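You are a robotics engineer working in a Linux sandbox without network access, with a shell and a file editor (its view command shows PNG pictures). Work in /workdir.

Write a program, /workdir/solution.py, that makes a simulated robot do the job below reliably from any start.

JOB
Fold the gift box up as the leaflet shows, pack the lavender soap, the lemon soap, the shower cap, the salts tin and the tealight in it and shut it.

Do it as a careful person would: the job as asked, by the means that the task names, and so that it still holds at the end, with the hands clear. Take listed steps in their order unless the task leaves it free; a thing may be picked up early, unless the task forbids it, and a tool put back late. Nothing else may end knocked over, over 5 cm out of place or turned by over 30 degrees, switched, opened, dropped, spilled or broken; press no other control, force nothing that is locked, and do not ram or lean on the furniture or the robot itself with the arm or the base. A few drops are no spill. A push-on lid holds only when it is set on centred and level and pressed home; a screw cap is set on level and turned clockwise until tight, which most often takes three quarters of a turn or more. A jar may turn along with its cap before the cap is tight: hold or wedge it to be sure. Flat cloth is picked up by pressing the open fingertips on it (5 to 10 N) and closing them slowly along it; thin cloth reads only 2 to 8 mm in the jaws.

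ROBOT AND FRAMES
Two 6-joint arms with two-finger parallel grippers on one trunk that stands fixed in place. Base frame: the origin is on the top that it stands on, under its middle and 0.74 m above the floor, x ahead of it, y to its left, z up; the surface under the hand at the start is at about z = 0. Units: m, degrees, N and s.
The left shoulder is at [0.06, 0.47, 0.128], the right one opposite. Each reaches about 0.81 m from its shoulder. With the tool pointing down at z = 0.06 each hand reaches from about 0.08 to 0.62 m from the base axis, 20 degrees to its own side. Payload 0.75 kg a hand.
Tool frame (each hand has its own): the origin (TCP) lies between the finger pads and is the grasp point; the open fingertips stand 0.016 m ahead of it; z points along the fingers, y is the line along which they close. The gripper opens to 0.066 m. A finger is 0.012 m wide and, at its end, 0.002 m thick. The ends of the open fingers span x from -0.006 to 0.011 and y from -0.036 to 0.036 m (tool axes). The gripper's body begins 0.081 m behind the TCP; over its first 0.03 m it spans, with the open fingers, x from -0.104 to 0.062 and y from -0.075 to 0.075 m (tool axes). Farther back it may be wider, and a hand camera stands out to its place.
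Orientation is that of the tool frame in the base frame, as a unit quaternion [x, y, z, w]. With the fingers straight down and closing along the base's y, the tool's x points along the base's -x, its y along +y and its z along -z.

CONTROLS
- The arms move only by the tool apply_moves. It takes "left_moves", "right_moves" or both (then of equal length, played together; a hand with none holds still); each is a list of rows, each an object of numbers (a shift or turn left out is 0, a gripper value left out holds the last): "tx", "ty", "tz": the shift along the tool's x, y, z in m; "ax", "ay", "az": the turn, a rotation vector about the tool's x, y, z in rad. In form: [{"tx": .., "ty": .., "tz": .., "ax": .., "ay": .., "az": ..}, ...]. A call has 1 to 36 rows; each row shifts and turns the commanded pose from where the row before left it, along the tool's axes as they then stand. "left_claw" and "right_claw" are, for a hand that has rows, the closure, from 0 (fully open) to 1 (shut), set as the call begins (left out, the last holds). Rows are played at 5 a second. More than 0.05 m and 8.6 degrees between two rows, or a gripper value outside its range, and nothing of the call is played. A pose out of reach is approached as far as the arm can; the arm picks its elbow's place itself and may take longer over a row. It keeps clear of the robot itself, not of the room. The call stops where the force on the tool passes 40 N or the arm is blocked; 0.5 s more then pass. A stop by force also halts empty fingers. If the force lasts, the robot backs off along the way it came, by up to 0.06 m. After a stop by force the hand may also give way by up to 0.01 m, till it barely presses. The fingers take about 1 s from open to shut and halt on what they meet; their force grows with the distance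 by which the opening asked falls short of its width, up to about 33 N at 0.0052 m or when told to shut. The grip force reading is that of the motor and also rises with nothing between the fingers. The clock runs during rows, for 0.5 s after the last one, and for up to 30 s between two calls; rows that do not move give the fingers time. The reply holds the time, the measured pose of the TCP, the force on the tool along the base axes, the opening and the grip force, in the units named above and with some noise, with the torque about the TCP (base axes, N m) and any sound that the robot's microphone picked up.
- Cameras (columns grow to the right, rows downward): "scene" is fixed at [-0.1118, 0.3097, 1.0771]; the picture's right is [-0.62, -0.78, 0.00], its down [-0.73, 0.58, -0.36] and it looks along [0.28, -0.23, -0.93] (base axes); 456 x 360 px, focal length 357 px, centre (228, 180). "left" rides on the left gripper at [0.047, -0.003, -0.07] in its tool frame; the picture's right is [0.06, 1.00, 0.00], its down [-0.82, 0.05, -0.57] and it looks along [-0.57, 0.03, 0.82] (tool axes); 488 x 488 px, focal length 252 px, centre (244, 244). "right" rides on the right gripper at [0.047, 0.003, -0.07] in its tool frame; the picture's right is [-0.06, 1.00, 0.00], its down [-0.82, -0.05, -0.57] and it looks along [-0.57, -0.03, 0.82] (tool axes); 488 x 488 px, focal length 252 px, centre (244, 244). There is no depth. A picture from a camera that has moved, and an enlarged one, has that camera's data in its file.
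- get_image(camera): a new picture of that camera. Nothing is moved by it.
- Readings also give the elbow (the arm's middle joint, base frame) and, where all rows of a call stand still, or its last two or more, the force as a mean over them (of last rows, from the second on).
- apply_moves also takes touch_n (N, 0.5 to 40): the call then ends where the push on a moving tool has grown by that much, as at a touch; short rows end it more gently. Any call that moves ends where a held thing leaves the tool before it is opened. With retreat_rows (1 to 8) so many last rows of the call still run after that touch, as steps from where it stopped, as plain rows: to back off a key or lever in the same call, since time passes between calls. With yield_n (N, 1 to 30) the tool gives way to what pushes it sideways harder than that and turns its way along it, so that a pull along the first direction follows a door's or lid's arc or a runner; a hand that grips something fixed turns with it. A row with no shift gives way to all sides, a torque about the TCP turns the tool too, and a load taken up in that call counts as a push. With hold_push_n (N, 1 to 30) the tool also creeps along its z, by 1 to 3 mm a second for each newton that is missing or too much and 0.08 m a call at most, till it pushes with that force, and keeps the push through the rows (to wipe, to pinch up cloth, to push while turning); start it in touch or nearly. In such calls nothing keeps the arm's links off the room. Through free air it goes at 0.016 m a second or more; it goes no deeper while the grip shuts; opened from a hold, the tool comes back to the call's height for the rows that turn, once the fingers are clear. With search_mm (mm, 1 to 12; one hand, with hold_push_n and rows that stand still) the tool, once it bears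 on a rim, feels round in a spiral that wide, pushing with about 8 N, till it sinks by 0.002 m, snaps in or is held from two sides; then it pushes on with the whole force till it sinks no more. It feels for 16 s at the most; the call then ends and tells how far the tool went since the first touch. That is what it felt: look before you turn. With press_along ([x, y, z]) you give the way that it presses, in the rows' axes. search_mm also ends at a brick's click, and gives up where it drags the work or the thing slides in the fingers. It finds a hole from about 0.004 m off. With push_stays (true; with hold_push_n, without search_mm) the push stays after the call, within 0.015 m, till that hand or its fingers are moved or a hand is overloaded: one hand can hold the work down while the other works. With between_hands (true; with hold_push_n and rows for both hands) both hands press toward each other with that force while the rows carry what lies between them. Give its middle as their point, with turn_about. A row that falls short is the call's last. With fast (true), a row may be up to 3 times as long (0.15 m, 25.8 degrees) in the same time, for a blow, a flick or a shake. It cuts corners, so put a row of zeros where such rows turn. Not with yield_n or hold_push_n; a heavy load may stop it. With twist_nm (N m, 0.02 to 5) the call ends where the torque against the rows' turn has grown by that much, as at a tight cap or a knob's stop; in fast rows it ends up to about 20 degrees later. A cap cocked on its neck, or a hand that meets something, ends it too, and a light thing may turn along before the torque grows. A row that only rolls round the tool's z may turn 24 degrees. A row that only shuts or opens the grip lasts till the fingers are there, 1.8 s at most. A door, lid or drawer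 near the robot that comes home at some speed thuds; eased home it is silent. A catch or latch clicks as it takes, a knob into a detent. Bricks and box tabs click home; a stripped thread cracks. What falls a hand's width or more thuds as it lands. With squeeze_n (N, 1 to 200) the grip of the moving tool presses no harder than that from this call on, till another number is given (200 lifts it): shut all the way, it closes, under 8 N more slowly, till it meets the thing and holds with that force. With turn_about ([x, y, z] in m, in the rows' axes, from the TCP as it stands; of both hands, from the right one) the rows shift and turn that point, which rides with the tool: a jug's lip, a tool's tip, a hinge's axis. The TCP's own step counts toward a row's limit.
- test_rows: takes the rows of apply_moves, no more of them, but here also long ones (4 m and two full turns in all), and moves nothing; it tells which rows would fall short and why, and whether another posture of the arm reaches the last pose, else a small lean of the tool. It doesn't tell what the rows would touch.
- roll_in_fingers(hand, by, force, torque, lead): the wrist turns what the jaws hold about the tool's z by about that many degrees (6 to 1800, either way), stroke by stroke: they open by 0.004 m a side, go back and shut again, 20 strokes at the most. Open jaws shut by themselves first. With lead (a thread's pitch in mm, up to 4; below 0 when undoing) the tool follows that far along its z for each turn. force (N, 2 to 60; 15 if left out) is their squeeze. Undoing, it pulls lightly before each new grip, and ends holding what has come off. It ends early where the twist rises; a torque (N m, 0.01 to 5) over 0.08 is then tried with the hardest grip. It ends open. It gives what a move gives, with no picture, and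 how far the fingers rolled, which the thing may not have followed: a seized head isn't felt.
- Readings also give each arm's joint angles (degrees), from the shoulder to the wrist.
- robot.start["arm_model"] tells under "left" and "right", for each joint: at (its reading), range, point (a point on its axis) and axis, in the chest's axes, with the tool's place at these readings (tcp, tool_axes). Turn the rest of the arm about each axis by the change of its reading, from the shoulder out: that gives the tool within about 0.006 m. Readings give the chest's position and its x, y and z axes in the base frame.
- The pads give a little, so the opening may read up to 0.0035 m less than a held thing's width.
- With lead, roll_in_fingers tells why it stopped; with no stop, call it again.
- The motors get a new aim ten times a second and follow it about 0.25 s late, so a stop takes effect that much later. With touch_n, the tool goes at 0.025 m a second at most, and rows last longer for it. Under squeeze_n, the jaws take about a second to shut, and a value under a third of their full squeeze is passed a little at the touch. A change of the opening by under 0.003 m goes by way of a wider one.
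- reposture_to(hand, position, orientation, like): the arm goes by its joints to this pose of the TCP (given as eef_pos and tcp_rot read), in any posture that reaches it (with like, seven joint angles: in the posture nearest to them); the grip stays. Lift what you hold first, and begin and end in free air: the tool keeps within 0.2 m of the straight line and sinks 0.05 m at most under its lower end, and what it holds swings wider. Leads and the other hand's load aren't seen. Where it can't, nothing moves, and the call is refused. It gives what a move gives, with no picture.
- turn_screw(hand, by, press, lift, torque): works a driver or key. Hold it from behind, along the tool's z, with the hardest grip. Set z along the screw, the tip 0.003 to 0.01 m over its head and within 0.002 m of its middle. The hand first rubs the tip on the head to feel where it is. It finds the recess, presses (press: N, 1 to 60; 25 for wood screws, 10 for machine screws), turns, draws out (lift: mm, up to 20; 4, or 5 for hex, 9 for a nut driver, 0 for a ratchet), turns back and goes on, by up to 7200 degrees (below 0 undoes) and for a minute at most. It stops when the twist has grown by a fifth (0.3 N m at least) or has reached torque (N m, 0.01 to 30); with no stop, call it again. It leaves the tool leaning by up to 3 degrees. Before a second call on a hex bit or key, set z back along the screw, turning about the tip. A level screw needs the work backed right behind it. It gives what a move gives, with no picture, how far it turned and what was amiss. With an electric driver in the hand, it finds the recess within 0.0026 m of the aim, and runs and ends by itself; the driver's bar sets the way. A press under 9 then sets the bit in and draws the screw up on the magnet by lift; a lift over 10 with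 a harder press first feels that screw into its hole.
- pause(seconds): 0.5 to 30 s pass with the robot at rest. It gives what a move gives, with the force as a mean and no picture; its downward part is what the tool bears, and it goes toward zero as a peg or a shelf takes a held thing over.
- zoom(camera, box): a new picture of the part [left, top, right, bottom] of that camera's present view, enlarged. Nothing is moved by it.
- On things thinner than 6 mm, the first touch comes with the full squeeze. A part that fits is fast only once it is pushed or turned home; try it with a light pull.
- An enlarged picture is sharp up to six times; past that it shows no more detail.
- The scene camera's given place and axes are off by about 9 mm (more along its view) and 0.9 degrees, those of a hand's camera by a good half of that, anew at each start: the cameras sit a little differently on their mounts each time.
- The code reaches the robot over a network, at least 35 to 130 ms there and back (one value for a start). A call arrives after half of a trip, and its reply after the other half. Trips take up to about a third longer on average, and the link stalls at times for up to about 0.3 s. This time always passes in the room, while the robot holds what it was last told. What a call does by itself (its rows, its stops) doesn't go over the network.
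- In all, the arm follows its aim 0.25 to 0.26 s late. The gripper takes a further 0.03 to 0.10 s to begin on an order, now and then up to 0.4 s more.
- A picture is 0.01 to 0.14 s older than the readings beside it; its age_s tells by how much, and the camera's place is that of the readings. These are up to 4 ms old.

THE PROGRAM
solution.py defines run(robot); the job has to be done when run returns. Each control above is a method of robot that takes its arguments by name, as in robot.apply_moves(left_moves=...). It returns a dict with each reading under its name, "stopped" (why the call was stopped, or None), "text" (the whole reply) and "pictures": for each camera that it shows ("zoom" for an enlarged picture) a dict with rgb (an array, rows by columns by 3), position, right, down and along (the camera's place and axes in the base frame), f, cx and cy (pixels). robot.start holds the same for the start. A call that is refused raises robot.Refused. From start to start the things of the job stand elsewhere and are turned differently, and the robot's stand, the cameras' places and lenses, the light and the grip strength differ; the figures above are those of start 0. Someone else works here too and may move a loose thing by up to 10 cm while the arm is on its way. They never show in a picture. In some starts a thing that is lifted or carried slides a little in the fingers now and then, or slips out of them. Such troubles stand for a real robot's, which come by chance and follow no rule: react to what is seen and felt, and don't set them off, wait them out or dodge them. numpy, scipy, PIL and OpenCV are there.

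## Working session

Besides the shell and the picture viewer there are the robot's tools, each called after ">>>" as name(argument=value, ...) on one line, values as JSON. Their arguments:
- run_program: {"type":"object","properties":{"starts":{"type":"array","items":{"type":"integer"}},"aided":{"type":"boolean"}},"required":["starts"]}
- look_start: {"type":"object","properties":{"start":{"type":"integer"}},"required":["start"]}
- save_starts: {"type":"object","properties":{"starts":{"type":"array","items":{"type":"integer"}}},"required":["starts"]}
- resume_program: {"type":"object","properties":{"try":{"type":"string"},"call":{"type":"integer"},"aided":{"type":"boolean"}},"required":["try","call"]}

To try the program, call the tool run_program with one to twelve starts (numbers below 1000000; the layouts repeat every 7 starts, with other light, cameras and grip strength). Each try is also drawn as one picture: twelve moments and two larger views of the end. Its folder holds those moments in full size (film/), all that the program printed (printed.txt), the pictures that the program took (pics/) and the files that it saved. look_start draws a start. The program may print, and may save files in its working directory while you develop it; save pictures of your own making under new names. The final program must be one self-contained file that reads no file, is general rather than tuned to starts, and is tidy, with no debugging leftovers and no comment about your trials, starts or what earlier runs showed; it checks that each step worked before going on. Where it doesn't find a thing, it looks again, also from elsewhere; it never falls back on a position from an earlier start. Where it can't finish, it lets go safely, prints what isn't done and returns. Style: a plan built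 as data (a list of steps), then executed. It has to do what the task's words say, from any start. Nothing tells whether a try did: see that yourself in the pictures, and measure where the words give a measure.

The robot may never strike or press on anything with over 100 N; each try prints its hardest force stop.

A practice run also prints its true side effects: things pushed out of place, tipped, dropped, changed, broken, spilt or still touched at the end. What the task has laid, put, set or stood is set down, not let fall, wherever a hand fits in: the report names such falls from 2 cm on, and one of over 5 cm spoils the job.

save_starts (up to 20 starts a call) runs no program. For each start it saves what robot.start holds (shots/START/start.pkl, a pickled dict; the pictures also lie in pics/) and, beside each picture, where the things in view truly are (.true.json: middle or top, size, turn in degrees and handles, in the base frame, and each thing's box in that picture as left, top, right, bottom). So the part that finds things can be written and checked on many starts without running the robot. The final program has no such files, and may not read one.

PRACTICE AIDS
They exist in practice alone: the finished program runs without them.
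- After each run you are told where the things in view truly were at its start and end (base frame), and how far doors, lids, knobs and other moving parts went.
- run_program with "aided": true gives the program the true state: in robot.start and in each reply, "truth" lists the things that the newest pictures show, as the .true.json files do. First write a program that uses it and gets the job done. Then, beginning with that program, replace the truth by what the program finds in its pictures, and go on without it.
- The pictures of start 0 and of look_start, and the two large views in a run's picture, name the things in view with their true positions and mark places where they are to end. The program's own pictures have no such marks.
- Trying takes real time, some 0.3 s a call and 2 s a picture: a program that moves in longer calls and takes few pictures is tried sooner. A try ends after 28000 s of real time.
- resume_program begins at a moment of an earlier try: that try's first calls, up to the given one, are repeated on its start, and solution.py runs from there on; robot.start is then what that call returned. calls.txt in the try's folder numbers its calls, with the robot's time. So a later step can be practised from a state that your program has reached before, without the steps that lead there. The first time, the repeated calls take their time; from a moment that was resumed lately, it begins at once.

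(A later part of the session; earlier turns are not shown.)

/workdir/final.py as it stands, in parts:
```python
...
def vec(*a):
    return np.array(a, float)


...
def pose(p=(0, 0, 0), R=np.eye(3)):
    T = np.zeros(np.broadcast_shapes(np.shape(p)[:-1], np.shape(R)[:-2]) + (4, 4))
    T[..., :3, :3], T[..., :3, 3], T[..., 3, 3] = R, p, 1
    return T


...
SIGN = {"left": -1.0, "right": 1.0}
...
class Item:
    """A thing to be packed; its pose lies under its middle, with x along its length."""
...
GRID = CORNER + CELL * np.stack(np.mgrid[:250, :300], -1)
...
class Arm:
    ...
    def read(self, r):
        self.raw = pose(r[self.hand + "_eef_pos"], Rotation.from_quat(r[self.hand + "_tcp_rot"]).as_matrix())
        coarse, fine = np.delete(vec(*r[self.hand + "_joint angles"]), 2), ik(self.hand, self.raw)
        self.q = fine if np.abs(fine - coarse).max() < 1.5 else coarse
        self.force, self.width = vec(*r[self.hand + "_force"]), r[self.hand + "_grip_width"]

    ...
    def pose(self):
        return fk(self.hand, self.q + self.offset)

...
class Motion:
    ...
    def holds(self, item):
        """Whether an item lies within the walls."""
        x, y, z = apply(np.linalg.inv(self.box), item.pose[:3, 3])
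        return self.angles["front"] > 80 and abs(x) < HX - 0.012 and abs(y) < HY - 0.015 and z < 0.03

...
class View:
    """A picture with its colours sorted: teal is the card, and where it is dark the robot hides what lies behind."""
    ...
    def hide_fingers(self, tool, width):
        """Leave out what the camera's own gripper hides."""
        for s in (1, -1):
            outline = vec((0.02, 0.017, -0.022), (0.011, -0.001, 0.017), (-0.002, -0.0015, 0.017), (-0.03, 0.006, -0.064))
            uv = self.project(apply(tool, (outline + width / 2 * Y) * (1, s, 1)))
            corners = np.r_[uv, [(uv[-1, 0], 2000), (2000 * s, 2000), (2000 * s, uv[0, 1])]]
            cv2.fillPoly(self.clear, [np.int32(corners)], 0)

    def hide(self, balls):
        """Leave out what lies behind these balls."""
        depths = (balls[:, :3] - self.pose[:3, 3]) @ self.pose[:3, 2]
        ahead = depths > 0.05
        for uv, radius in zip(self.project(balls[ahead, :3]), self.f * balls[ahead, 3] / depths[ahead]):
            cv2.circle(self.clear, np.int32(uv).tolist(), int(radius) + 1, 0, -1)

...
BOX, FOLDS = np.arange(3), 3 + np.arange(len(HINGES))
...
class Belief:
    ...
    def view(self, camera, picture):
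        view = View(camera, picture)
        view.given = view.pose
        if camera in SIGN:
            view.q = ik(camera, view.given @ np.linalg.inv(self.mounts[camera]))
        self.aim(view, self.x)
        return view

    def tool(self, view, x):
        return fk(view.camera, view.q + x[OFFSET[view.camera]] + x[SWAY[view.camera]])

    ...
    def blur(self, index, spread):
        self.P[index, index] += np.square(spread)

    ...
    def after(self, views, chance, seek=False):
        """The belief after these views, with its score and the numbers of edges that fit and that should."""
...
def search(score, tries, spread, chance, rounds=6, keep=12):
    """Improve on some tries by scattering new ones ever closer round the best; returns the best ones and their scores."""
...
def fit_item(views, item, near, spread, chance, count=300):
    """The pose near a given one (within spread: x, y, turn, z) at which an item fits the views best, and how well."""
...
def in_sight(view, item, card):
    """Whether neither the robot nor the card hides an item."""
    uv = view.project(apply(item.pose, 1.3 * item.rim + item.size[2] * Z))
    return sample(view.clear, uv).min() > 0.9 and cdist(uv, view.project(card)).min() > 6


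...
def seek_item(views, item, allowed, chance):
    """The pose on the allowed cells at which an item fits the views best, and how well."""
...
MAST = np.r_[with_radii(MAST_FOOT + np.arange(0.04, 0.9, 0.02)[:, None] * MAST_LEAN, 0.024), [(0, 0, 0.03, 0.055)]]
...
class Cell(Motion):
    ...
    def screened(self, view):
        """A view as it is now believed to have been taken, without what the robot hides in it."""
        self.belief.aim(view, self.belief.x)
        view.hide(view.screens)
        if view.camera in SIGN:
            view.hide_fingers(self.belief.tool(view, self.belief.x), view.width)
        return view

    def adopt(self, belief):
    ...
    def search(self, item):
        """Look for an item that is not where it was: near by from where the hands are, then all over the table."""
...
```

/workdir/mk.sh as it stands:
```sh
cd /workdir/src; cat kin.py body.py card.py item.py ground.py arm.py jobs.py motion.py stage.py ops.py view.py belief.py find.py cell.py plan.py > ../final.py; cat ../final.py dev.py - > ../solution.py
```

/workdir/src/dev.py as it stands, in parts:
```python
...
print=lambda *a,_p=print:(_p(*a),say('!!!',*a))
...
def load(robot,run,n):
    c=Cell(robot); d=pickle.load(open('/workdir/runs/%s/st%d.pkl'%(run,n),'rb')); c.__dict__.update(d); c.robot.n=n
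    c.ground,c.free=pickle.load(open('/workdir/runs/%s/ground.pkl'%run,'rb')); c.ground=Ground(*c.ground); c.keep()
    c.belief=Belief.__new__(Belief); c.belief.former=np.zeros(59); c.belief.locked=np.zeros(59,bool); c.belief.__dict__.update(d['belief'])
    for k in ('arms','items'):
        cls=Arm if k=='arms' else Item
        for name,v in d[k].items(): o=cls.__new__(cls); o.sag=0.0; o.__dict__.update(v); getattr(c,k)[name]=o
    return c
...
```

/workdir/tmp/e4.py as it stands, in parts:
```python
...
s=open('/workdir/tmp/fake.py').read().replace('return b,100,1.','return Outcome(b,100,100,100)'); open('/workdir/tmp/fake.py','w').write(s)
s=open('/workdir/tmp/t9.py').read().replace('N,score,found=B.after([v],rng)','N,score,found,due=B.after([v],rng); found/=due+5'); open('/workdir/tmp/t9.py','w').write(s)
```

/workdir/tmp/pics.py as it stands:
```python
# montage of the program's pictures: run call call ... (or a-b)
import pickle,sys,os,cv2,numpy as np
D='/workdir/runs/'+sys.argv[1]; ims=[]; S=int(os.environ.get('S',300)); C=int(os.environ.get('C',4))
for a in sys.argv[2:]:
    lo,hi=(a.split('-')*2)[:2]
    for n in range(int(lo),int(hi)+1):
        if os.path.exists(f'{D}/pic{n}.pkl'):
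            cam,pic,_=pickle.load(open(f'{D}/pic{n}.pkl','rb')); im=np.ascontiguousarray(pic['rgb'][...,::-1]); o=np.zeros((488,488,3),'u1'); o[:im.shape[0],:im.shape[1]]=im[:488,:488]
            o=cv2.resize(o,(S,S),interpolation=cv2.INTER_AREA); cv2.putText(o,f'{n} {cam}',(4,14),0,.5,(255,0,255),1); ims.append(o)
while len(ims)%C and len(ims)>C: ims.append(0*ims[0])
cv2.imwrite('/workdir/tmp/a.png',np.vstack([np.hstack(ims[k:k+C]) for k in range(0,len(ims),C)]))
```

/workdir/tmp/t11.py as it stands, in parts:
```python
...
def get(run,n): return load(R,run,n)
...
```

```bash
cd /workdir && S=400 C=3 python3 tmp/pics.py 089_start38 500 525 544 570 596 542; cat src/view.py | head -100
```

```text
# ---------------------------------------------------------------- pictures
def ramp(values, low, high):
    return np.clip((values - low) / (high - low), 0, 1)


def disc(size):
    return cv2.getStructuringElement(cv2.MORPH_ELLIPSE, (size, size))


def sample(image, uv):
    """Values of a picture at these places; 0 outside."""
    flat_uv = np.float32(uv - 0.5).reshape(-1, 2)
    padded = np.resize(flat_uv, (len(flat_uv) // 1000 + 1, 1000, 2))
    values = cv2.remap(image, padded, None, cv2.INTER_LINEAR).reshape((-1,) + image.shape[2:])
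    return values[:len(flat_uv)].reshape(uv.shape[:-1] + image.shape[2:])


def camera_pose(picture):
    return pose(picture["position"], Rotation.from_matrix(np.c_[picture["right"], picture["down"], picture["along"]]).as_matrix())


class View:
    """A picture with its colours sorted: teal is the card, and where it is dark the robot hides what lies behind."""

    def __init__(self, camera, picture, q=None):
        self.camera, self.q, self.pose = camera, q, camera_pose(picture)
        self.f, self.centre = picture["f"], vec(picture["cx"], picture["cy"])
        rgb = cv2.GaussianBlur(np.float32(picture["rgb"]), (0, 0), 0.6)
        plain = (rgb.min(2) > 0.72 * rgb.max(2)) & (rgb.min(2) > 90) & (rgb.max(2) < 252)
        white = np.median(rgb[plain], 0) if plain.sum() > 3000 else np.ones(3)
        self.rgb = rgb * np.float32(white.mean() / white)
        self.hsv = cv2.cvtColor(self.rgb / 255, cv2.COLOR_RGB2HSV)
        red, green, blue = np.moveaxis(self.rgb, 2, 0)
        self.tint = green - red - np.maximum(blue - 1.15 * green, 0)
        self.teal = ramp(self.tint / (green + red + 20), 0.08, 0.24)
        dark = np.uint8((self.rgb.max(2) < (62 if camera in SIGN else 85)) & (self.teal < 0.5))
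        self.clear = np.float32(1 - cv2.dilate(cv2.morphologyEx(dark, cv2.MORPH_OPEN, disc(7)), disc(5)))

    def hide_fingers(self, tool, width):
        """Leave out what the camera's own gripper hides."""
        for s in (1, -1):
            outline = vec((0.02, 0.017, -0.022), (0.011, -0.001, 0.017), (-0.002, -0.0015, 0.017), (-0.03, 0.006, -0.064))
            uv = self.project(apply(tool, (outline + width / 2 * Y) * (1, s, 1)))
            corners = np.r_[uv, [(uv[-1, 0], 2000), (2000 * s, 2000), (2000 * s, uv[0, 1])]]
            cv2.fillPoly(self.clear, [np.int32(corners)], 0)

    def hide(self, balls):
        """Leave out what lies behind these balls."""
        depths = (balls[:, :3] - self.pose[:3, 3]) @ self.pose[:3, 2]
        ahead = depths > 0.05
        for uv, radius in zip(self.project(balls[ahead, :3]), self.f * balls[ahead, 3] / depths[ahead]):
            cv2.circle(self.clear, np.int32(uv).tolist(), int(radius) + 1, 0, -1)

    def project(self, points):
        local = (points - self.pose[:3, 3]) @ self.pose[:3, :3]
        return np.clip(self.centre + self.f * local[..., :2] / np.maximum(local[..., 2:], 1e-4), -9000, 9000)

    def rays(self, uv):
        return np.concatenate([(uv - self.centre) / self.f, np.ones(uv.shape[:-1] + (1,))], -1) @ self.pose[:3, :3].T

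    def pixels(self, step):
        rows, columns = self.clear.shape
        return np.mgrid[step / 2:columns:step, step / 2:rows:step].reshape(2, -1).T

    def normals(self, points, directions):
        """Where edges through these points lie in the picture, and the directions square to them."""
        uv = self.project(points)
        along = self.project(points + 1e-4 * directions) - uv
        return uv, along[:, ::-1] * (1, -1) / (np.linalg.norm(along, axis=1)[:, None] + 1e-9)

    def leverage(self, points, normals):
        """How far each edge moves along its normal in the picture, for each part of a twist of its point."""
        local = (points - self.pose[:3, 3]) @ self.pose[:3, :3]
        slope = np.c_[normals, -(normals * local[:, :2]).sum(1) / local[:, 2]] * (self.f / local[:, 2:])
        slope = slope @ self.pose[:3, :3].T
        return np.c_[np.cross(points, slope), slope]


STEPS = np.arange(-44, 44.1, 1.0)


def find_steps(tint, inner, clear, uv, normals, reach):
    """How far along each normal a region ends, and whether it was found to end within reach."""
    steps = STEPS[np.abs(STEPS) <= reach.max(initial=0) + 4]
    line = uv[:, None] + steps[:, None] * normals[:, None]
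    tint, inner, clear = (sample(image, line) for image in (tint, inner, clear))
    fall = tint[:, 2:-4] - tint[:, 4:-2], tint[:, 1:-5] - tint[:, 3:-3], tint[:, 3:-3] - tint[:, 5:-1]
    drop = np.maximum(inner[:, :-6], inner[:, 1:-5]) - np.minimum(inner[:, 4:-2], inner[:, 5:-1])
    far = np.abs(steps[3:-3]) / (reach[:, None] + 1)
    valid = (drop > 0.45) & (fall[0] > fall[1]) & (fall[0] >= fall[2]) & (fall[0] > 6) & (clear[:, :-6] * clear[:, 6:] > 0.9)
    best = np.argmax(valid * (far < 1) * (1.5 - far) * drop, 1)
    here, before, after = (a[np.arange(len(uv)), best] for a in fall)
    found = (valid & (far < 1)).any(1)
    return steps[3:-3][best] + 0.5 * (after - before) / np.maximum(2 * here - before - after, 1e-3) * found, found


# ---------------------------------------------------------------- how the card looks
def make_faces():
```

View /workdir/tmp/a.png

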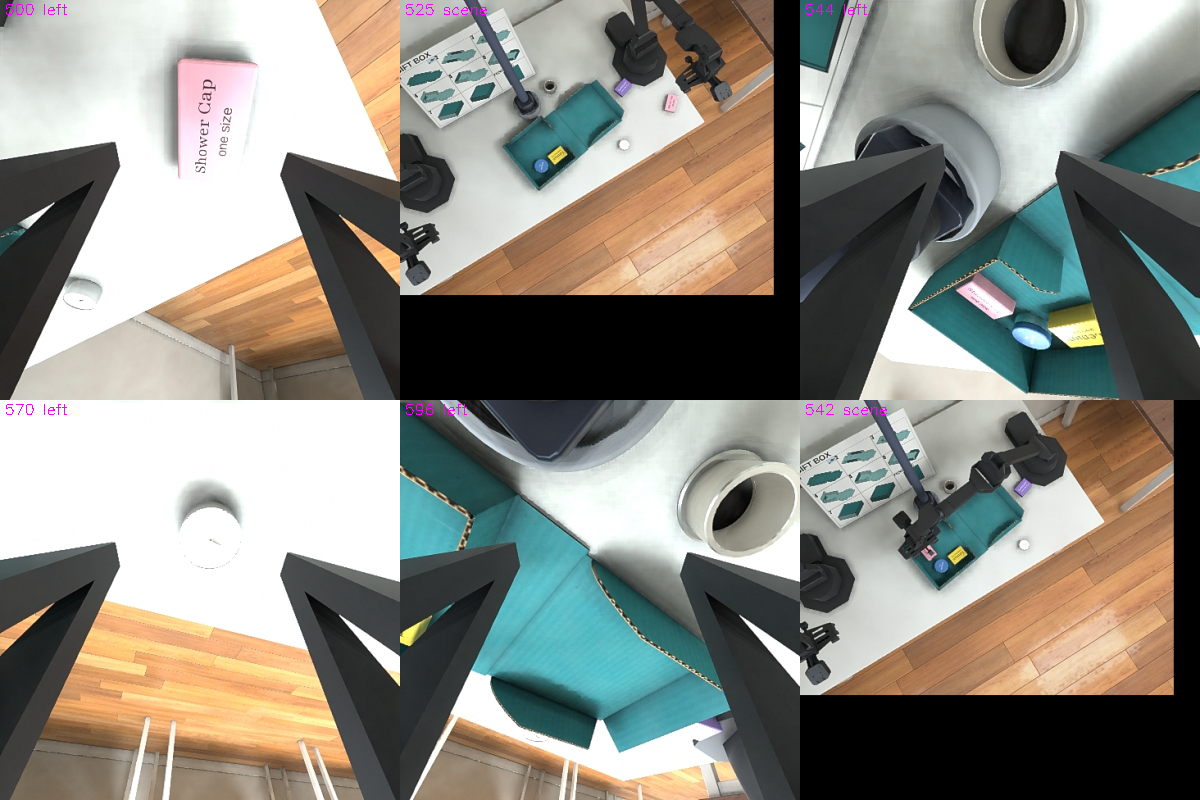

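```bash
cd /workdir && cat > tmp/q1.py <<'E'
import glob,re,collections,numpy as np,pickle,os
for d in sorted(glob.glob('runs/08[4-9]_*'),key=lambda s:(s[:8],int(s.split('start')[1]))):
    if not os.path.exists(d+'/log.txt'): continue
    q=collections.defaultdict(list)
    for l in open(d+'/log.txt'):
        m=re.match(r' \* sees (\w+) (\S+) (\w\w\w)',l)
        if m: q[m[3]].append(float(m[2]))
    sat={}
    for n in range(1,22):
        f=d+'/pic%d.pkl'%n
        if os.path.exists(f):
            cam,pic,_=pickle.load(open(f,'rb')); sat.setdefault(cam[0],[]).append((pic['rgb'].min(2)>250).mean())
    print(d[5:],' '.join('%s%.2f'%(k,np.mean(v)) for k,v in sorted(sat.items())),' | ',' '.join('%s %.2f/%.2f'%(k,min(v),np.median(v)) for k,v in sorted(q.items())))
E
python3 tmp/q1.py; cat tmp/t11.py
```

```text
084_start8 l0.00 r0.00 s0.00  |  lav 0.84/0.88 lem 0.59/0.97 sal 0.95/0.99 sho 0.77/0.95 tea -0.00/0.99
084_start9 l0.00 r0.00 s0.00  |  lav 0.93/0.95 lem 0.49/0.99 sal 0.23/0.96 sho 0.64/0.95 tea 0.44/1.00
084_start12 l0.00 r0.00 s0.00  |  lav 0.85/0.93 lem 0.87/0.97 sal 0.94/0.96 sho 0.94/0.95 tea 0.42/1.00
084_start14 l0.00 r0.01 s0.00  |  lav 0.88/0.96 lem 0.78/0.99 sal 0.94/0.99 sho 0.07/0.94 tea -0.00/1.00
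085_start13 l0.00 r0.01 s0.00  |  lav 0.81/0.91 lem 0.32/0.99 sal 0.89/0.98 sho 0.64/0.92 tea 0.36/0.98
085_start15 l0.01 r0.00 s0.00  |  lav 0.81/0.88 lem 0.36/0.98 sal 0.96/0.99 sho 0.54/0.91 tea 0.26/1.00
085_start17 l0.00 r0.00 s0.00  |  lav 0.54/0.92 lem 0.37/0.99 sal 0.83/0.95 sho 0.77/0.82 tea 0.26/1.00
085_start19 l0.00 r0.00 s0.00  |  lav 0.91/0.95 lem 0.91/0.99 sal 0.87/0.98 sho 0.92/0.93 tea 0.67/1.00
086_start18 l0.00 r0.00 s0.00  |  lav 0.80/0.93 lem 0.66/0.99 sal 0.87/0.98 sho 0.69/0.92 tea 1.00/1.00
086_start19 l0.00 r0.00 s0.00  |  lav 0.79/0.91 lem 0.51/0.98 sal 0.19/0.96 sho 0.94/0.96 tea 0.27/1.00
086_start20 l0.00 r0.00 s0.00  |  lav 0.39/0.89 lem 0.43/0.98 sal 0.92/0.97 sho 0.85/0.97 tea 0.42/0.97
086_start21 l0.00 r0.00 s0.00  |  lav 0.88/0.92 lem 0.52/0.97 sal 0.84/0.98 sho 0.94/0.97 tea 0.36/1.00
086_start22 l0.02 r0.00 s0.00  |  lav 0.85/0.93 lem 0.68/0.98 sal 0.95/0.98 sho 0.48/0.93 tea 0.69/1.00
086_start23 l0.00 r0.00 s0.00  |  lav 0.83/0.90 lem 0.70/0.98 sal 0.94/0.98 sho 0.85/0.96 tea 0.24/0.99
086_start24 l0.00 r0.00 s0.00  |  lav 0.79/0.91 lem 0.40/0.99 sal 0.90/0.96 sho 0.81/0.86 tea 0.39/1.00
086_start26 l0.00 r0.00 s0.00  |  lav 0.46/0.90 lem 0.48/0.96 sal 0.94/0.98 sho 0.88/0.95 tea 0.19/0.92
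087_start19 l0.00 r0.00 s0.00  |  lav 0.89/0.95 lem 0.99/1.00 sal 0.86/0.98 sho 0.92/0.93 tea 0.10/1.00
087_start20 l0.00 r0.00 s0.00  |  lav 0.86/0.93 lem 0.30/0.98 sal 0.92/0.97 sho 0.68/0.93 tea 0.35/0.94
087_start25 l0.00 r0.00 s0.00  |  lav 0.91/0.93 lem 0.56/0.99 sal 0.90/0.99 sho 0.91/0.97 tea 0.99/0.99
087_start26 l0.00 r0.00 s0.00  |  lav 0.86/0.93 lem 0.72/0.97 sal 0.85/0.95 sho 0.04/0.93 tea 0.36/1.00
087_start27 l0.00 r0.00 s0.00  |  lav 0.80/0.90 lem 0.33/0.99 sal 0.94/0.98 sho 0.93/0.94 tea 0.49/1.00
087_start28 l0.01 r0.01 s0.00  |  lav 0.76/0.95 lem 0.59/0.95 sal 0.95/0.96 sho 0.93/0.95 tea 0.37/1.00
087_start29 l0.00 r0.00 s0.00  |  lav 0.81/0.89 lem 0.27/0.98 sal 0.91/0.97 sho 0.72/0.92 tea 0.50/1.00
087_start30 l0.00 r0.01 s0.00  |  lav 0.84/0.92 lem 0.67/0.99 sal 0.02/0.98 sho 0.69/0.95 tea 0.15/1.00
087_start31 l0.09 r0.00 s0.00  |  lav 0.81/0.91 lem 0.25/0.99 sal 0.90/0.95 sho 0.52/0.81 tea 0.25/1.00
087_start32 l0.01 r0.00 s0.00  |  lav 0.85/0.96 lem 0.65/0.99 sal 0.93/0.98 sho 0.62/0.91 tea 0.11/0.99
089_start19 l0.00 r0.00 s0.00  |  lav 0.90/0.95 lem 0.93/0.98 sal 0.83/0.92 tea 0.18/1.00
089_start26 l0.00 r0.00 s0.00  |  lav 0.86/0.93 lem 0.46/0.98 sal 0.84/0.98 sho 0.95/0.96 tea 0.16/1.00
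089_start33 l0.00 r0.00 s0.00  |  lav 0.87/0.94 lem 0.78/0.98 sal 0.96/0.99 sho 0.93/0.96 tea 0.18/1.00
089_start34 l0.01 r0.00 s0.00  |  lav 0.86/0.95 lem 0.33/0.98 sal 0.87/0.98 sho 0.55/0.82 tea 0.29/1.00
089_start35 l0.00 r0.01 s0.00  |  lav 0.05/0.93 lem 0.55/0.99 sal 0.87/0.94 sho 0.90/0.94 tea 0.39/1.00
089_start36 l0.00 r0.00 s0.00  |  lav 0.77/0.90 lem 0.47/0.99 sal -0.00/0.99 sho 0.72/0.94 tea 0.38/0.99
089_start37 l0.00 r0.01 s0.00  |  lav 0.85/0.92 lem 0.84/0.99 sal 0.87/0.97 sho 0.72/0.96 tea 0.18/1.00
089_start38 l0.34 r0.06 s0.00  |  lav 0.50/0.83 lem 0.62/0.97 sal 0.90/0.93 sho 0.27/0.34 tea -0.08/0.56
089_start39 l0.00 r0.00 s0.00  |  lav 0.87/0.91 lem 0.61/1.00 sal 0.93/0.99 sho 0.68/0.92 tea 0.25/1.00
089_start40 l0.00 r0.22 s0.00  |  lav 0.91/0.97 lem 0.55/0.97 sal 0.91/0.96 sho 0.05/0.90 tea 0.22/1.00
089_start41 l0.00 r0.03 s0.00  |  lav 0.81/0.94 lem 0.33/0.98 sal 0.91/0.98 sho 0.62/0.83 tea 0.09/1.00
089_start42 l0.00 r0.01 s0.00  |  lav 0.88/0.92 lem 0.40/0.98 sal 0.89/0.98 sho 0.90/0.95 tea 0.12/1.00
import sys; sys.path.insert(0,'/workdir'); sys.path.insert(0,'/workdir/tmp')
from solution import *
import solution as S, pickle
class R:
    Refused=Exception
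    start=pickle.load(open('/workdir/shots/0/start.pkl','rb'))
def get(run,n): return load(R,run,n)
if __name__=='__main__':
  from PIL import Image
  ims=[]
  for run,n in (('083_start0',254),('083_start5',199),('083_start2',246)):
    c=get(run,n); card=thinned(card_points(c.angles))
    a=with_radii(apply(c.box[None],card),0.002); h=a[:,card[:,2]>0.008]
    print(run,[c.ground.card_cost(c.box[None],card,s)[0] for s in (0.003,0.01,0.03)],'things',c.ground.gap(a),'table',lookup(c.ground.table,a).min(-1)+0.07,'mast',mast_gap(h,0.02),[post_gap(h,SHOULDER[x],0.075,1) for x in SIGN])
    t,H=c.ground.maps; im=np.zeros(t.shape+(3,),'u1'); im[t]=90; im[H>=0]=np.c_[np.clip(120+H[H>=0]*600,0,255),0*H[H>=0],0*H[H>=0]]
    p=np.rint((a[0,:,:2]-CORNER)/CELL).astype(int); im[p[:,0],p[:,1]]=(0,255,200)
    p=np.rint((vec(0.32,-0.11)-CORNER)/CELL).astype(int); im[p[0],p[1]]=255
    ims.append(im[::-1,::-1][20:200])
  Image.fromarray(np.concatenate(ims,1)).resize((1800,360),0).save('/workdir/tmp/a.png')
```

```bash
cd /workdir && cat > tmp/q2.py <<'E'
import pickle,cv2,numpy as np,sys,glob,re
ims=[]
def crop(run,n,name):
    cam,pic,T=pickle.load(open(f'runs/{run}/pic{n}.pkl','rb'))
    if name not in T: return None
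    l,t,r,b=T[name]['box']; c=((l+r)/2,(t+b)/2); h=max(r-l,b-t)*0.9+4
    M=np.array([[75/h,0,75-c[0]*75/h],[0,75/h,75-c[1]*75/h]])
    o=cv2.warpAffine(np.ascontiguousarray(pic['rgb'][...,::-1]),M,(150,150),flags=cv2.INTER_CUBIC)
    cv2.putText(o,f'{run[-2:]} {n}{cam[0]} {h:.0f}',(2,12),0,.4,(255,0,255),1); return o
for run,name,ns in (('089_start38','tealight',list(range(1,22))+list(range(560,600))),('089_start38','shower cap',[1,3,500,527,535,536,541,544]),('089_start40','tealight',range(430,640)),('089_start33','tealight',range(440,640,2))):
    k=0
    for n in ns:
        try: o=crop(run,n,name)
        except FileNotFoundError: continue
        if o is not None and k<16: ims.append(o); k+=1
while len(ims)%8: ims.append(0*ims[0])
cv2.imwrite('tmp/a.png',np.vstack([np.hstack(ims[k:k+8]) for k in range(0,len(ims),8)]))
print(pickle.load(open('runs/089_start38/pic570.pkl','rb'))[2]['tealight'])
E
python3 tmp/q2.py
```

```text
Traceback (most recent call last):
  File "/workdir/tmp/q2.py", line 13, in <module>
    try: o=crop(run,n,name)
           ~~~~^^^^^^^^^^^^
  File "/workdir/tmp/q2.py", line 6, in crop
    l,t,r,b=T[name]['box']; c=((l+r)/2,(t+b)/2); h=max(r-l,b-t)*0.9+4
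            ~~~~~~~^^^^^^^
KeyError: 'box'
```

View /workdir/tmp/a.png

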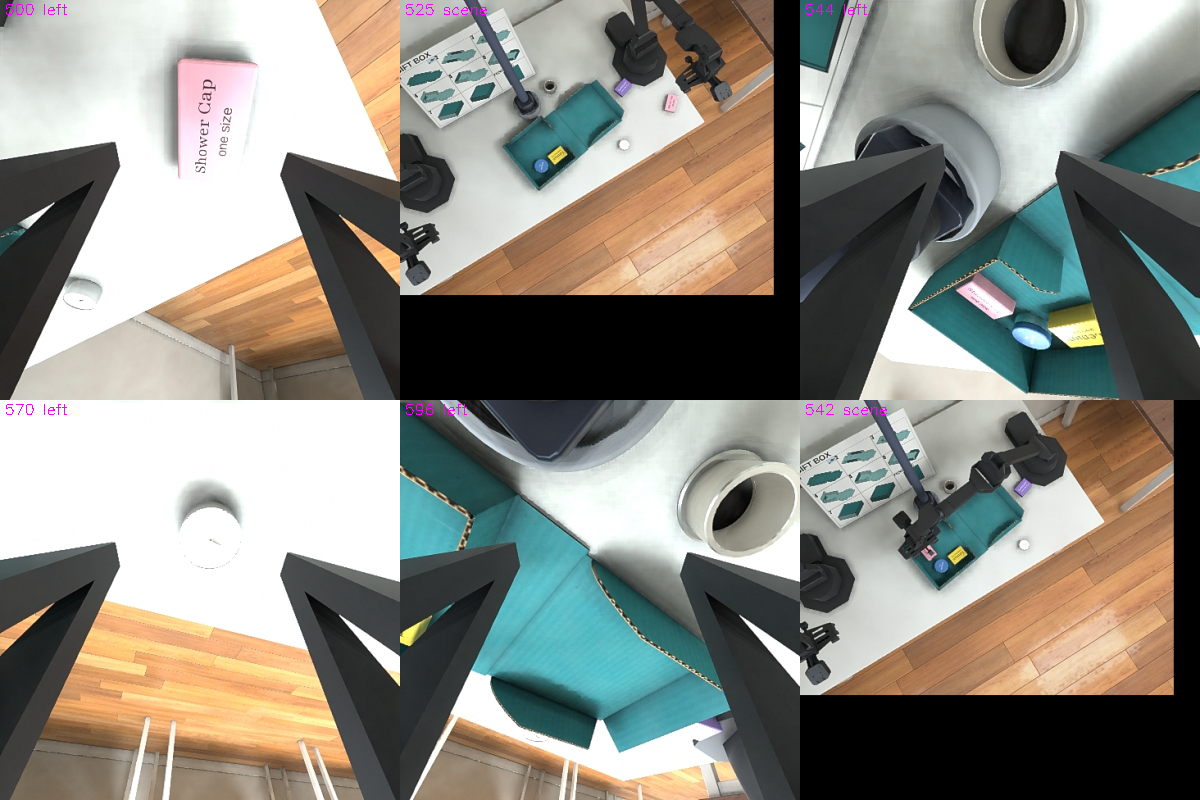

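```bash
cd /workdir && cat > tmp/q2.py <<'E'
import pickle,cv2,numpy as np,sys,glob,re
ims=[]
def crop(run,n,name):
    cam,pic,T=pickle.load(open(f'runs/{run}/pic{n}.pkl','rb'))
    if name not in T: return None
    p=np.array(T[name]['centre'])-pic['position']; z=p@pic['along']; c=(pic['cx']+pic['f']*(p@pic['right'])/z,pic['cy']+pic['f']*(p@pic['down'])/z); h=pic['f']*0.05/z+4
    M=np.array([[75/h,0,75-c[0]*75/h],[0,75/h,75-c[1]*75/h]])
    o=cv2.warpAffine(np.ascontiguousarray(pic['rgb'][...,::-1]),M,(150,150),flags=cv2.INTER_CUBIC)
    cv2.putText(o,f'{run[-2:]} {n}{cam[0]} {h:.0f}',(2,12),0,.4,(255,0,255),1); return o
for run,name,ns in (('089_start38','tealight',list(range(1,22))+list(range(560,600))),('089_start38','shower cap',[1,3,500,527,535,536,541,544]),('089_start40','tealight',range(500,640)),('089_start33','tealight',range(440,640,2))):
    k=0
    for n in ns:
        try: o=crop(run,n,name)
        except FileNotFoundError: continue
        if o is not None and k<16: ims.append(o); k+=1
while len(ims)%8: ims.append(0*ims[0])
cv2.imwrite('tmp/a.png',np.vstack([np.hstack(ims[k:k+8]) for k in range(0,len(ims),8)]))
print(pickle.load(open('runs/089_start38/pic570.pkl','rb'))[2]['tealight'])
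E
python3 tmp/q2.py
```

```text
{'name': 'tealight', 'centre': [0.318, 0.235, 0.009], 'size': [0.038, 0.038, 0.018], 'yaw': 76.0, 'tilt': 0, 'foot_top_z': [0.0, 0.018]}
```

View /workdir/tmp/a.png

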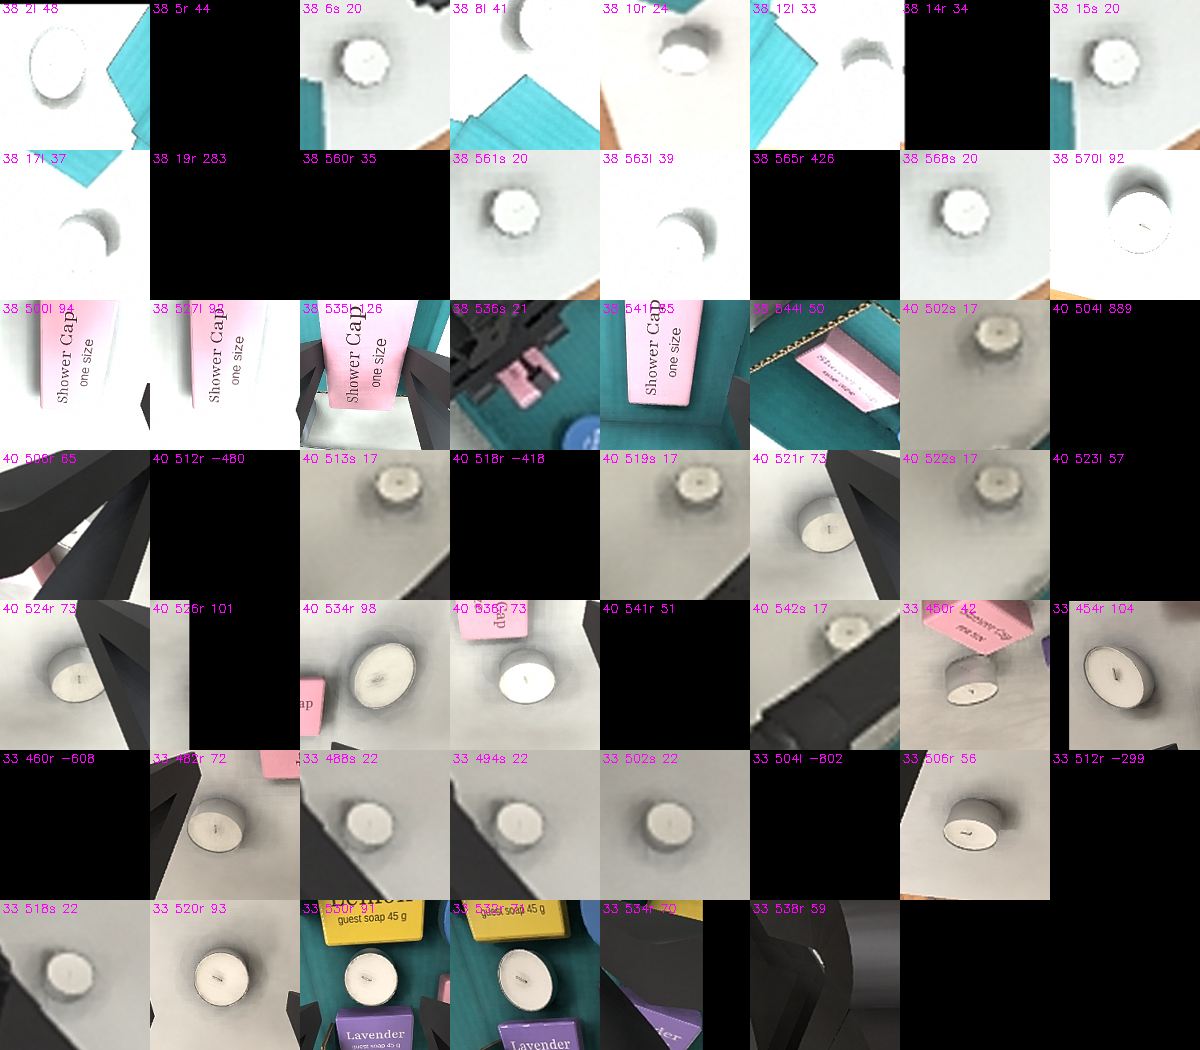

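```bash
cd /workdir && sh mk.sh </dev/null; cat tmp/t24.py; grep SURVEY runs/089_start38/log.txt runs/089_start40/log.txt; ls runs/089_start38/st*.pkl | wc -l;  du -sh runs; df -h . | tail -1
```

```text
# replay a look: run state cam pic...
exec(open('tmp/t11.py').read().split('if __name__')[0])
import os
os.chdir('/tmp')
def replay(run,n,cam,seek=False):
    c=get(run,n); pics=[k for k in range(n+1,n+4) if os.path.exists('/workdir/runs/%s/pic%d.pkl'%(run,k))]
    T={}
    def get_image(camera):
        for k in pics:
            cm,pic,t=pickle.load(open('/workdir/runs/%s/pic%d.pkl'%(run,k),'rb'))
            if cm==camera: return {'pictures':{camera:pic},'truth':list(t.values())}
        raise KeyError(camera)
    R.get_image=staticmethod(get_image); c.reply={'t':0}
    S.say=lambda *a:sys.stdout.write(' '.join(map(str,a))+'\n')
    c.look(cam,seek); return c
if __name__=='__main__':
    for a in sys.argv[1:]:
        run,n,cam=a.split(':'); replay(run,int(n),cam)
runs/089_start38/log.txt:SURVEY 22 cpu29 box 206 -157 -31 e(4 0 -1.0) sho(12 -2 0 -1) lav(11 2 0 -1) lem(10 0 0 -1) sal(8 1 0 0) tea(-292 -153 0 0)
runs/089_start40/log.txt:SURVEY 23 cpu34 box 125 208 151 e(1 0 -0.3) sho(-1 0 0 0) lav(-1 1 0 -1) lem(-1 0 0 -1) sal(-1 1 0 0) tea(0 3 0 0)
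740
8.7G	runs
/dev/vda        252G   11G   71G  14% /
```

```bash
cd /workdir && cat > tmp/q3.py <<'E'
# item detection offline: python3 tmp/q3.py A|B gain run...
exec(open('/workdir/tmp/t11.py').read().split('if __name__')[0])
import os,re,glob
os.chdir('/tmp'); S.say=lambda *a:0
out=lambda *a:sys.stdout.write(' '.join(map(str,a))+'\n')
def pic(run,k,gain):
    cm,p,t=pickle.load(open('/workdir/runs/%s/pic%d.pkl'%(run,k),'rb'))
    g=gain.get(cm,0)
    if g:
        rgb=np.float32(p['rgb']); m=rgb.min(2); plain=(m>0.72*rgb.max(2))&(m>90)
        ref=np.median(m[plain]) if plain.sum()>3000 else 170
        p=dict(p,rgb=np.uint8(np.clip(rgb*max(1,min(g*255/ref,1.9)),0,255)))
    return cm,p,t
def state(run,k):
    while not os.path.exists('/workdir/runs/%s/st%d.pkl'%(run,k)) and k>0: k-=1
    return get(run,k) if k else None
def shot(c,run,k,gain):
    cm,p,t=pic(run,k,gain); s=state(run,k-1) or c
    v=c.belief.view(cm,p); v.screens=np.concatenate([MAST]+[a.balls for h,a in s.arms.items() if h!=cm]); v.width=s.arms[cm].width if cm in SIGN else 0
    return v,t
def A(run,gain):
    n=int(re.search(r'SURVEY (\d+)',open('/workdir/runs/%s/log.txt'%run).read())[1]); c=get(run,n); T={}; views=[]
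    for k in range(1,n+1):
        if os.path.exists('/workdir/runs/%s/pic%d.pkl'%(run,k)):
            v,t=shot(c,run,k,gain); views.append(c.screened(v)); T.update(t)
    res=[]
    for it in c.items.values():
        if it.name not in T: continue
        p=vec(*T[it.name]['centre']); near=np.linalg.norm(GRID-p[:2],axis=-1)<0.04
        others=np.zeros(GRID.shape[:2],bool)
        for o in c.items.values():
            if o is not it and o.name in T: others|=np.linalg.norm(GRID-T[o.name]['centre'][:2],axis=-1)<0.03
        f,q=seek_item(views,it,near,c.chance); g,r=seek_item(views,it,c.free&~near&~others,c.chance)
        res.append('%s %.2f/%.2f%s'%(it.name[:3],q,r,'' if np.linalg.norm(f[:2,3]-p[:2])<0.016 else '!'))
    out(run,*res,'false at',np.round(g[:2,3]*1000))
def B(run,gain):
    L=open('/workdir/runs/%s/log.txt'%run).read().split('\n'); res={}
    for a,b in zip(L,L[1:]):
        m=re.match(r' \* sees \w+ \S+ (\w\w\w)',b); k=re.match(r'  (\d+) ([lr]) t',a)
        if m and k and m[1] in os.environ.get('I','tea sho'):
            n=int(k[1]); f='/workdir/runs/%s/pic%d.pkl'%(run,n+1)
            if not os.path.exists(f): continue
            c=get(run,n); v,t=shot(c,run,n+1,gain); it=[i for i in c.items.values() if i.name[:3]==m[1]][0]
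            if it.name not in t or it.pose is None or np.linalg.norm(it.pose[:2,3]-t[it.name]['centre'][:2])>0.025: continue
            c.belief.blur(BOX,(0.002,0.002,0.7)); c.adopt(c.belief.after([v],c.chance).belief); c.screened(v)
            if not in_sight(v,it,np.array([[9,9,0.]])) and not c.holds(it): continue
            f,q=fit_item([v],it,it.pose,(0.018,0.018,20,0),c.chance)
            r=max(fit_item([v],it,pose(d)@it.pose,(0.018,0.018,20,0),c.chance)[1] for d in ((0.06,0,0),(-0.06,0,0),(0,0.06,0),(0,-0.06,0))) if not c.holds(it) else 0
            res.setdefault(m[1],[]).append('%.2f/%.2f(%.0f)'%(q,r,1000*np.linalg.norm(f[:2,3]-it.pose[:2,3])))
    out(run,*[k+' '+' '.join(v[:5]) for k,v in res.items()])
if __name__=='__main__':
    g=float(sys.argv[2]); gain={'left':g,'right':g*(len(sys.argv[1])>1),'scene':g*(len(sys.argv[1])>2)}
    for run in sys.argv[3:]: globals()[sys.argv[1][0]](run,gain)
E
R1="089_start38 089_start40 089_start33 089_start34 089_start35 089_start36 089_start37 089_start39"
(time python3 tmp/q3.py A 0 $R1) > /tmp/o1 2>&1 & (time python3 tmp/q3.py B 0 $R1) > /tmp/o2 2>&1; wait; cat /tmp/o1 /tmp/o2
```

```text
089_start38 sho 0.54/0.26 lav 0.79/0.34 lem 0.83/0.76 sal 0.91/0.59 tea 0.57/0.65 false at [26. 82.]
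089_start40 sho 0.69/0.30 lav 0.81/0.33 lem 0.84/0.41 sal 0.92/0.03 tea 0.65/0.56 false at [311. 293.]
089_start33 sho 0.84/0.33 lav 0.86/0.40 lem 0.92/0.36 sal 0.94/0.13 tea 0.83/0.60 false at [-66. 139.]
089_start34 sho 0.72/0.36 lav 0.83/0.56 lem 0.88/0.45 sal 0.89/0.05 tea 0.82/0.59 false at [117. 336.]
089_start35 sho 0.81/0.45 lav 0.76/0.27 lem 0.90/0.44 sal 0.96/0.02 tea 0.98/0.45 false at [-50. 342.]
089_start36 sho 0.76/0.35 lav 0.82/0.38 lem 0.88/0.54 sal 0.95/0.57 tea 1.00/0.61 false at [  5. -71.]
089_start37 sho 0.82/0.45 lav 0.81/0.41 lem 0.84/0.48 sal 0.94/0.53 tea 0.89/0.40 false at [265. 321.]
089_start39 sho 0.78/0.36 lav 0.87/0.41 lem 0.89/0.40 sal 0.94/0.03 tea 0.88/0.60 false at [  90. -347.]

real	4m23.637s
user	2m59.422s
sys	1m6.230s
089_start38 sho 0.34/0.27(3) 0.28/0.21(4) 0.52/0.00(3) 0.96/0.00(1) tea -0.04/-0.00(4) -0.08/-0.01(5) -0.08/-0.01(5) -0.08/-0.01(4)
089_start40 tea 0.70/0.48(4) 1.00/0.47(0) 1.00/0.30(0) 1.00/0.00(3) sho 0.48/0.20(2) 0.96/0.00(4) 0.96/0.00(1)
089_start33 tea 1.00/0.48(4) 1.00/0.65(2) 1.00/0.31(4) 1.00/0.00(0) sho 0.95/0.38(3) 0.93/0.00(2) 0.99/0.00(1)
089_start34 tea 1.00/0.42(3) 1.00/0.44(3) 1.00/0.28(1) 1.00/0.00(2) sho 0.55/0.30(4) 0.76/0.00(3) 0.99/0.00(2)
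089_start35 tea 1.00/0.56(1) 1.00/0.40(3) 1.00/0.30(1) 1.00/0.00(1) sho 0.94/0.35(4) 0.97/0.36(5) 0.97/0.37(0) 0.94/0.00(1) 0.97/0.00(1)
089_start36 tea 0.99/0.47(4) 1.00/0.54(1) 0.97/0.37(2) 1.00/0.00(0) sho 0.72/0.40(1) 0.96/0.00(1) 1.00/0.00(1)
089_start37 tea 1.00/0.58(2) 1.00/0.45(1) 1.00/0.43(1) 1.00/0.55(1) 1.00/0.29(1) sho 0.72/0.33(5) 0.96/0.31(2) 0.97/0.00(1) 0.97/0.00(0)
089_start39 tea 0.93/0.46(4) 1.00/0.40(0) 1.00/0.29(1) 1.00/0.00(1) sho 0.68/0.43(4) 0.91/0.00(2) 0.99/0.00(1)

real	5m1.196s
user	3m10.087s
sys	1m40.294s
```

```bash
cd /workdir && cat > tmp/q4.py <<'E'
# cache views for item detection tests
exec(open('/workdir/tmp/q3.py').read().split("if __name__=='__main__':\n    g=")[0])
os.makedirs('/workdir/tmp/cache',exist_ok=True)
def pack_(c,v,run,k):
    c.screened(v); return dict(cam=v.camera,k=k,pose=v.pose,screens=v.screens,width=v.width,tool=c.belief.tool(v,c.belief.x) if v.camera in SIGN else None)
for run in sys.argv[1:]:
    log=open('/workdir/runs/%s/log.txt'%run).read(); n=int(re.search(r'SURVEY (\d+)',log)[1]); c=get(run,n); T={}; views=[]
    for k in range(1,n+1):
        if os.path.exists('/workdir/runs/%s/pic%d.pkl'%(run,k)):
            v,t=shot(c,run,k,{}); views.append(pack_(c,v,run,k)); T.update(t)
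    D=dict(views=views,T=T,free=c.free,spots=[])
    L=log.split('\n')
    for a,b in zip(L,L[1:]):
        m=re.match(r' \* sees \w+ \S+ (\w\w\w)',b); k=re.match(r'  (\d+) ([lr]) t',a)
        if m and k and sum(s['name'][:3]==m[1] for s in D['spots'])<(5 if m[1] in 'tea sho' else 2):
            n=int(k[1])
            if not os.path.exists('/workdir/runs/%s/pic%d.pkl'%(run,n+1)): continue
            c=get(run,n); v,t=shot(c,run,n+1,{}); it=[i for i in c.items.values() if i.name[:3]==m[1]][0]
            if it.name not in t or it.pose is None or np.linalg.norm(it.pose[:2,3]-t[it.name]['centre'][:2])>0.025: continue
            d=pack_(c,v,run,n+1)
            if not in_sight(v,it,np.array([[9,9,0.]])) and not c.holds(it): continue
            D['spots'].append(dict(view=d,name=it.name,pose=it.pose,inbox=c.holds(it)))
    pickle.dump(D,open('/workdir/tmp/cache/%s.pkl'%run,'wb'))
E
export OMP_NUM_THREADS=1 OPENBLAS_NUM_THREADS=1
time (python3 tmp/q4.py 089_start38 089_start40 089_start33 089_start34 089_start35 089_start36 089_start37 089_start39 & python3 tmp/q4.py 089_start41 089_start42 087_start27 087_start28 087_start29 087_start30 087_start31 087_start32; wait); ls tmp/cache
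```

```text
Still running in the background as job /tmp/bash_jobs.1000/eecf5cefcdba (pid 8605).
```

```bash
cd /workdir && kill -- -$(cat /tmp/bash_jobs.1000/eecf5cefcdba/pid); ls tmp/cache; sed -i 's/^os.chdir(.\/tmp.); S.say=lambda \*a:0/os.chdir("\/tmp"); S.say=lambda *a:0; S.Ground.__init__=lambda s,t,h:setattr(s,"maps",0); S.Cell.keep=lambda s:0/' tmp/q3.py; export OMP_NUM_THREADS=1 OPENBLAS_NUM_THREADS=1; L=""; for r in 089_start38 089_start40 089_start33 089_start34 089_start35 089_start36 089_start37 089_start39 089_start41 089_start42 087_start27 087_start28 087_start29 087_start30 087_start31 087_start32; do [ -f tmp/cache/$r.pkl ] || L="$L $r"; done; echo $L; time (echo $L | xargs -n2 -P2 python3 tmp/q4.py); ls tmp/cache
```

```text
087_start27.pkl
087_start28.pkl
087_start29.pkl
087_start30.pkl
089_start33.pkl
089_start34.pkl
089_start35.pkl
089_start36.pkl
089_start38.pkl
089_start40.pkl
089_start41.pkl
089_start42.pkl
089_start37 089_start39 087_start31 087_start32
087_start27.pkl
087_start28.pkl
087_start29.pkl
087_start30.pkl
087_start31.pkl
087_start32.pkl
089_start33.pkl
089_start34.pkl
089_start35.pkl
089_start36.pkl
089_start37.pkl
089_start38.pkl
089_start39.pkl
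089_start40.pkl
089_start41.pkl
089_start42.pkl
real	0m8.567s
user	0m14.549s
sys	0m0.713s
```

```bash
cd /workdir && cp -r src old/src_089 && cat > tmp/q5.py <<'E'
# python3 tmp/q5.py A|B gain items
import sys,os,glob,pickle,multiprocessing as mp
sys.path.insert(0,'/workdir'); from final import *
import final as S
if os.environ.get('V'): exec(open(os.environ['V']).read(),S.__dict__); from final import *
mode,g,names=sys.argv[1],float(sys.argv[2]),sys.argv[3]
def view(run,d):
    cm,p,t=pickle.load(open('/workdir/runs/%s/pic%d.pkl'%(run,d['k']),'rb'))
    if g and (mode[0]=='B' or cm in ('left','right','scene')[:len(mode)]):
        rgb=np.float32(p['rgb']); m=rgb.min(2); plain=(m>0.72*rgb.max(2))&(m>90)
        ref=np.median(m[plain]) if plain.sum()>3000 else 170
        p=dict(p,rgb=np.uint8(np.clip(rgb*max(1,min(g*255/ref,1.9)),0,255)))
    v=S.View(cm,p); v.pose=d['pose']; v.hide(d['screens'])
    if cm in SIGN: v.hide_fingers(d['tool'],d['width'])
    return v
def one(run):
    D=pickle.load(open('/workdir/tmp/cache/%s.pkl'%run,'rb')); items={r[0]:Item(*r) for r in S.ITEMS}; ch=np.random.default_rng(0); res=[]; T=D['T']
    if mode[0]=='A':
        views=[view(run,d) for d in D['views']]
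        for it in items.values():
            if it.name[:3] not in names or it.name not in T: continue
            p=vec(*T[it.name]['centre']); near=np.linalg.norm(GRID-p[:2],axis=-1)<0.04; others=np.zeros(GRID.shape[:2],bool)
            for o in items.values():
                if o is not it and o.name in T: others|=np.linalg.norm(GRID-T[o.name]['centre'][:2],axis=-1)<0.03
            f,q=S.seek_item(views,it,D['free']&~others,ch); h,r=S.seek_item(views,it,D['free']&~near&~others,ch)
            res.append((it.name[:3],q if np.linalg.norm(f[:2,3]-p[:2])<0.02 else -1,r,np.int32(h[:2,3]*1000).tolist()))
    else:
        for s in D['spots']:
            it=items[s['name']]
            if it.name[:3] not in names: continue
            v=view(run,s['view']); f,q=S.fit_item([v],it,s['pose'],(0.018,0.018,20,0),ch)
            r=max(S.fit_item([v],it,pose(d)@s['pose'],(0.018,0.018,20,0),ch)[1] for d in ((0.06,0,0),(-0.06,0,0),(0,0.06,0),(0,-0.06,0))) if not s['inbox'] else 0
            res.append((it.name[:3],q,r,(s['view']['k'],int(1000*np.linalg.norm(f[:2,3]-s['pose'][:2,3])))))
    return [(run[-2:],)+r for r in res]
runs=sorted(os.path.basename(f)[:-4] for f in glob.glob('/workdir/tmp/cache/*.pkl'))
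if g: runs=[r for r in runs if r[-2:] not in ('38','40')]
R=sum(mp.Pool(2).map(one,runs,1),[])
for n in names.split():
    r=[x for x in R if x[1]==n]
    print(mode,g,n,'true',' '.join('%.2f[%s%s]'%(x[2],x[0],'' if mode[0]=='A' else ':%d,%d'%x[4]) for x in sorted(r,key=lambda x:x[2])[:5]),'med %.2f'%np.median([x[2] for x in r]),'| false',' '.join('%.2f[%s %s]'%(x[3],x[0],x[4] if mode[0]=='A' else x[4][0]) for x in sorted(r,key=lambda x:-x[3])[:3]),'| shift',max(x[4][1] for x in r) if mode[0]=='B' else '')
E
export OMP_NUM_THREADS=1 OPENBLAS_NUM_THREADS=1
time (python3 tmp/q5.py A 0 "tea sho"; python3 tmp/q5.py B 0 "tea sho"; python3 tmp/q5.py B 1.1 "tea sho lav lem sal")
```

```text
A 0.0 tea true -1.00[38] 0.65[40] 0.80[31] 0.82[34] 0.83[33] med 0.89 | false 0.71[42 [-86, 10]] 0.67[32 [88, -346]] 0.65[38 [26, 82]] | shift 
A 0.0 sho true 0.54[38] 0.69[40] 0.69[31] 0.72[34] 0.72[29] med 0.78 | false 0.49[28 [229, -366]] 0.47[42 [231, -367]] 0.45[37 [192, -434]] | shift 
B 0.0 tea true -0.08[38:646,4] -0.08[38:916,4] -0.08[38:672,4] -0.05[38:570,4] 0.66[40:79,7] med 1.00 | false 0.67[28 251] 0.65[33 173] 0.58[37 24] | shift 7
B 0.0 sho true 0.27[38:527,3] 0.34[38:500,2] 0.47[40:536,1] 0.52[31:398,2] 0.52[38:541,4] med 0.94 | false 0.43[39 438] 0.43[32 472] 0.41[28 415] | shift 13
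B 1.1 tea true 0.33[33:520,5] 0.43[39:384,4] 0.44[36:188,2] 0.47[33:162,6] 0.50[29:408,4] med 0.78 | false 0.58[37 24] 0.57[35 243] 0.57[28 240] | shift 6
B 1.1 sho true 0.17[28:415,10] 0.18[30:596,7] 0.18[33:482,9] 0.21[36:448,6] 0.21[42:409,13] med 0.36 | false 0.41[32 459] 0.35[41 421] 0.33[34 420] | shift 14
B 1.1 lav true 0.40[32:400,2] 0.55[29:371,0] 0.56[36:310,2] 0.61[34:405,1] 0.72[31:515,5] med 0.93 | false 0.36[35 221] 0.35[37 280] 0.34[33 160] | shift 13
B 1.1 lem true 0.75[28:138,0] 0.79[36:176,3] 0.80[33:248,1] 0.81[28:148,2] 0.88[33:237,2] med 0.97 | false 0.38[39 398] 0.37[36 176] 0.36[27 399] | shift 6
B 1.1 sal true 0.92[37:179,1] 0.96[31:207,1] 0.97[33:70,1] 0.98[35:267,2] 0.98[29:70,2] med 1.00 | false 0.22[31 207] 0.20[33 70] 0.18[32 172] | shift 3
real	2m14.652s
user	3m59.321s
sys	0m6.931s
```

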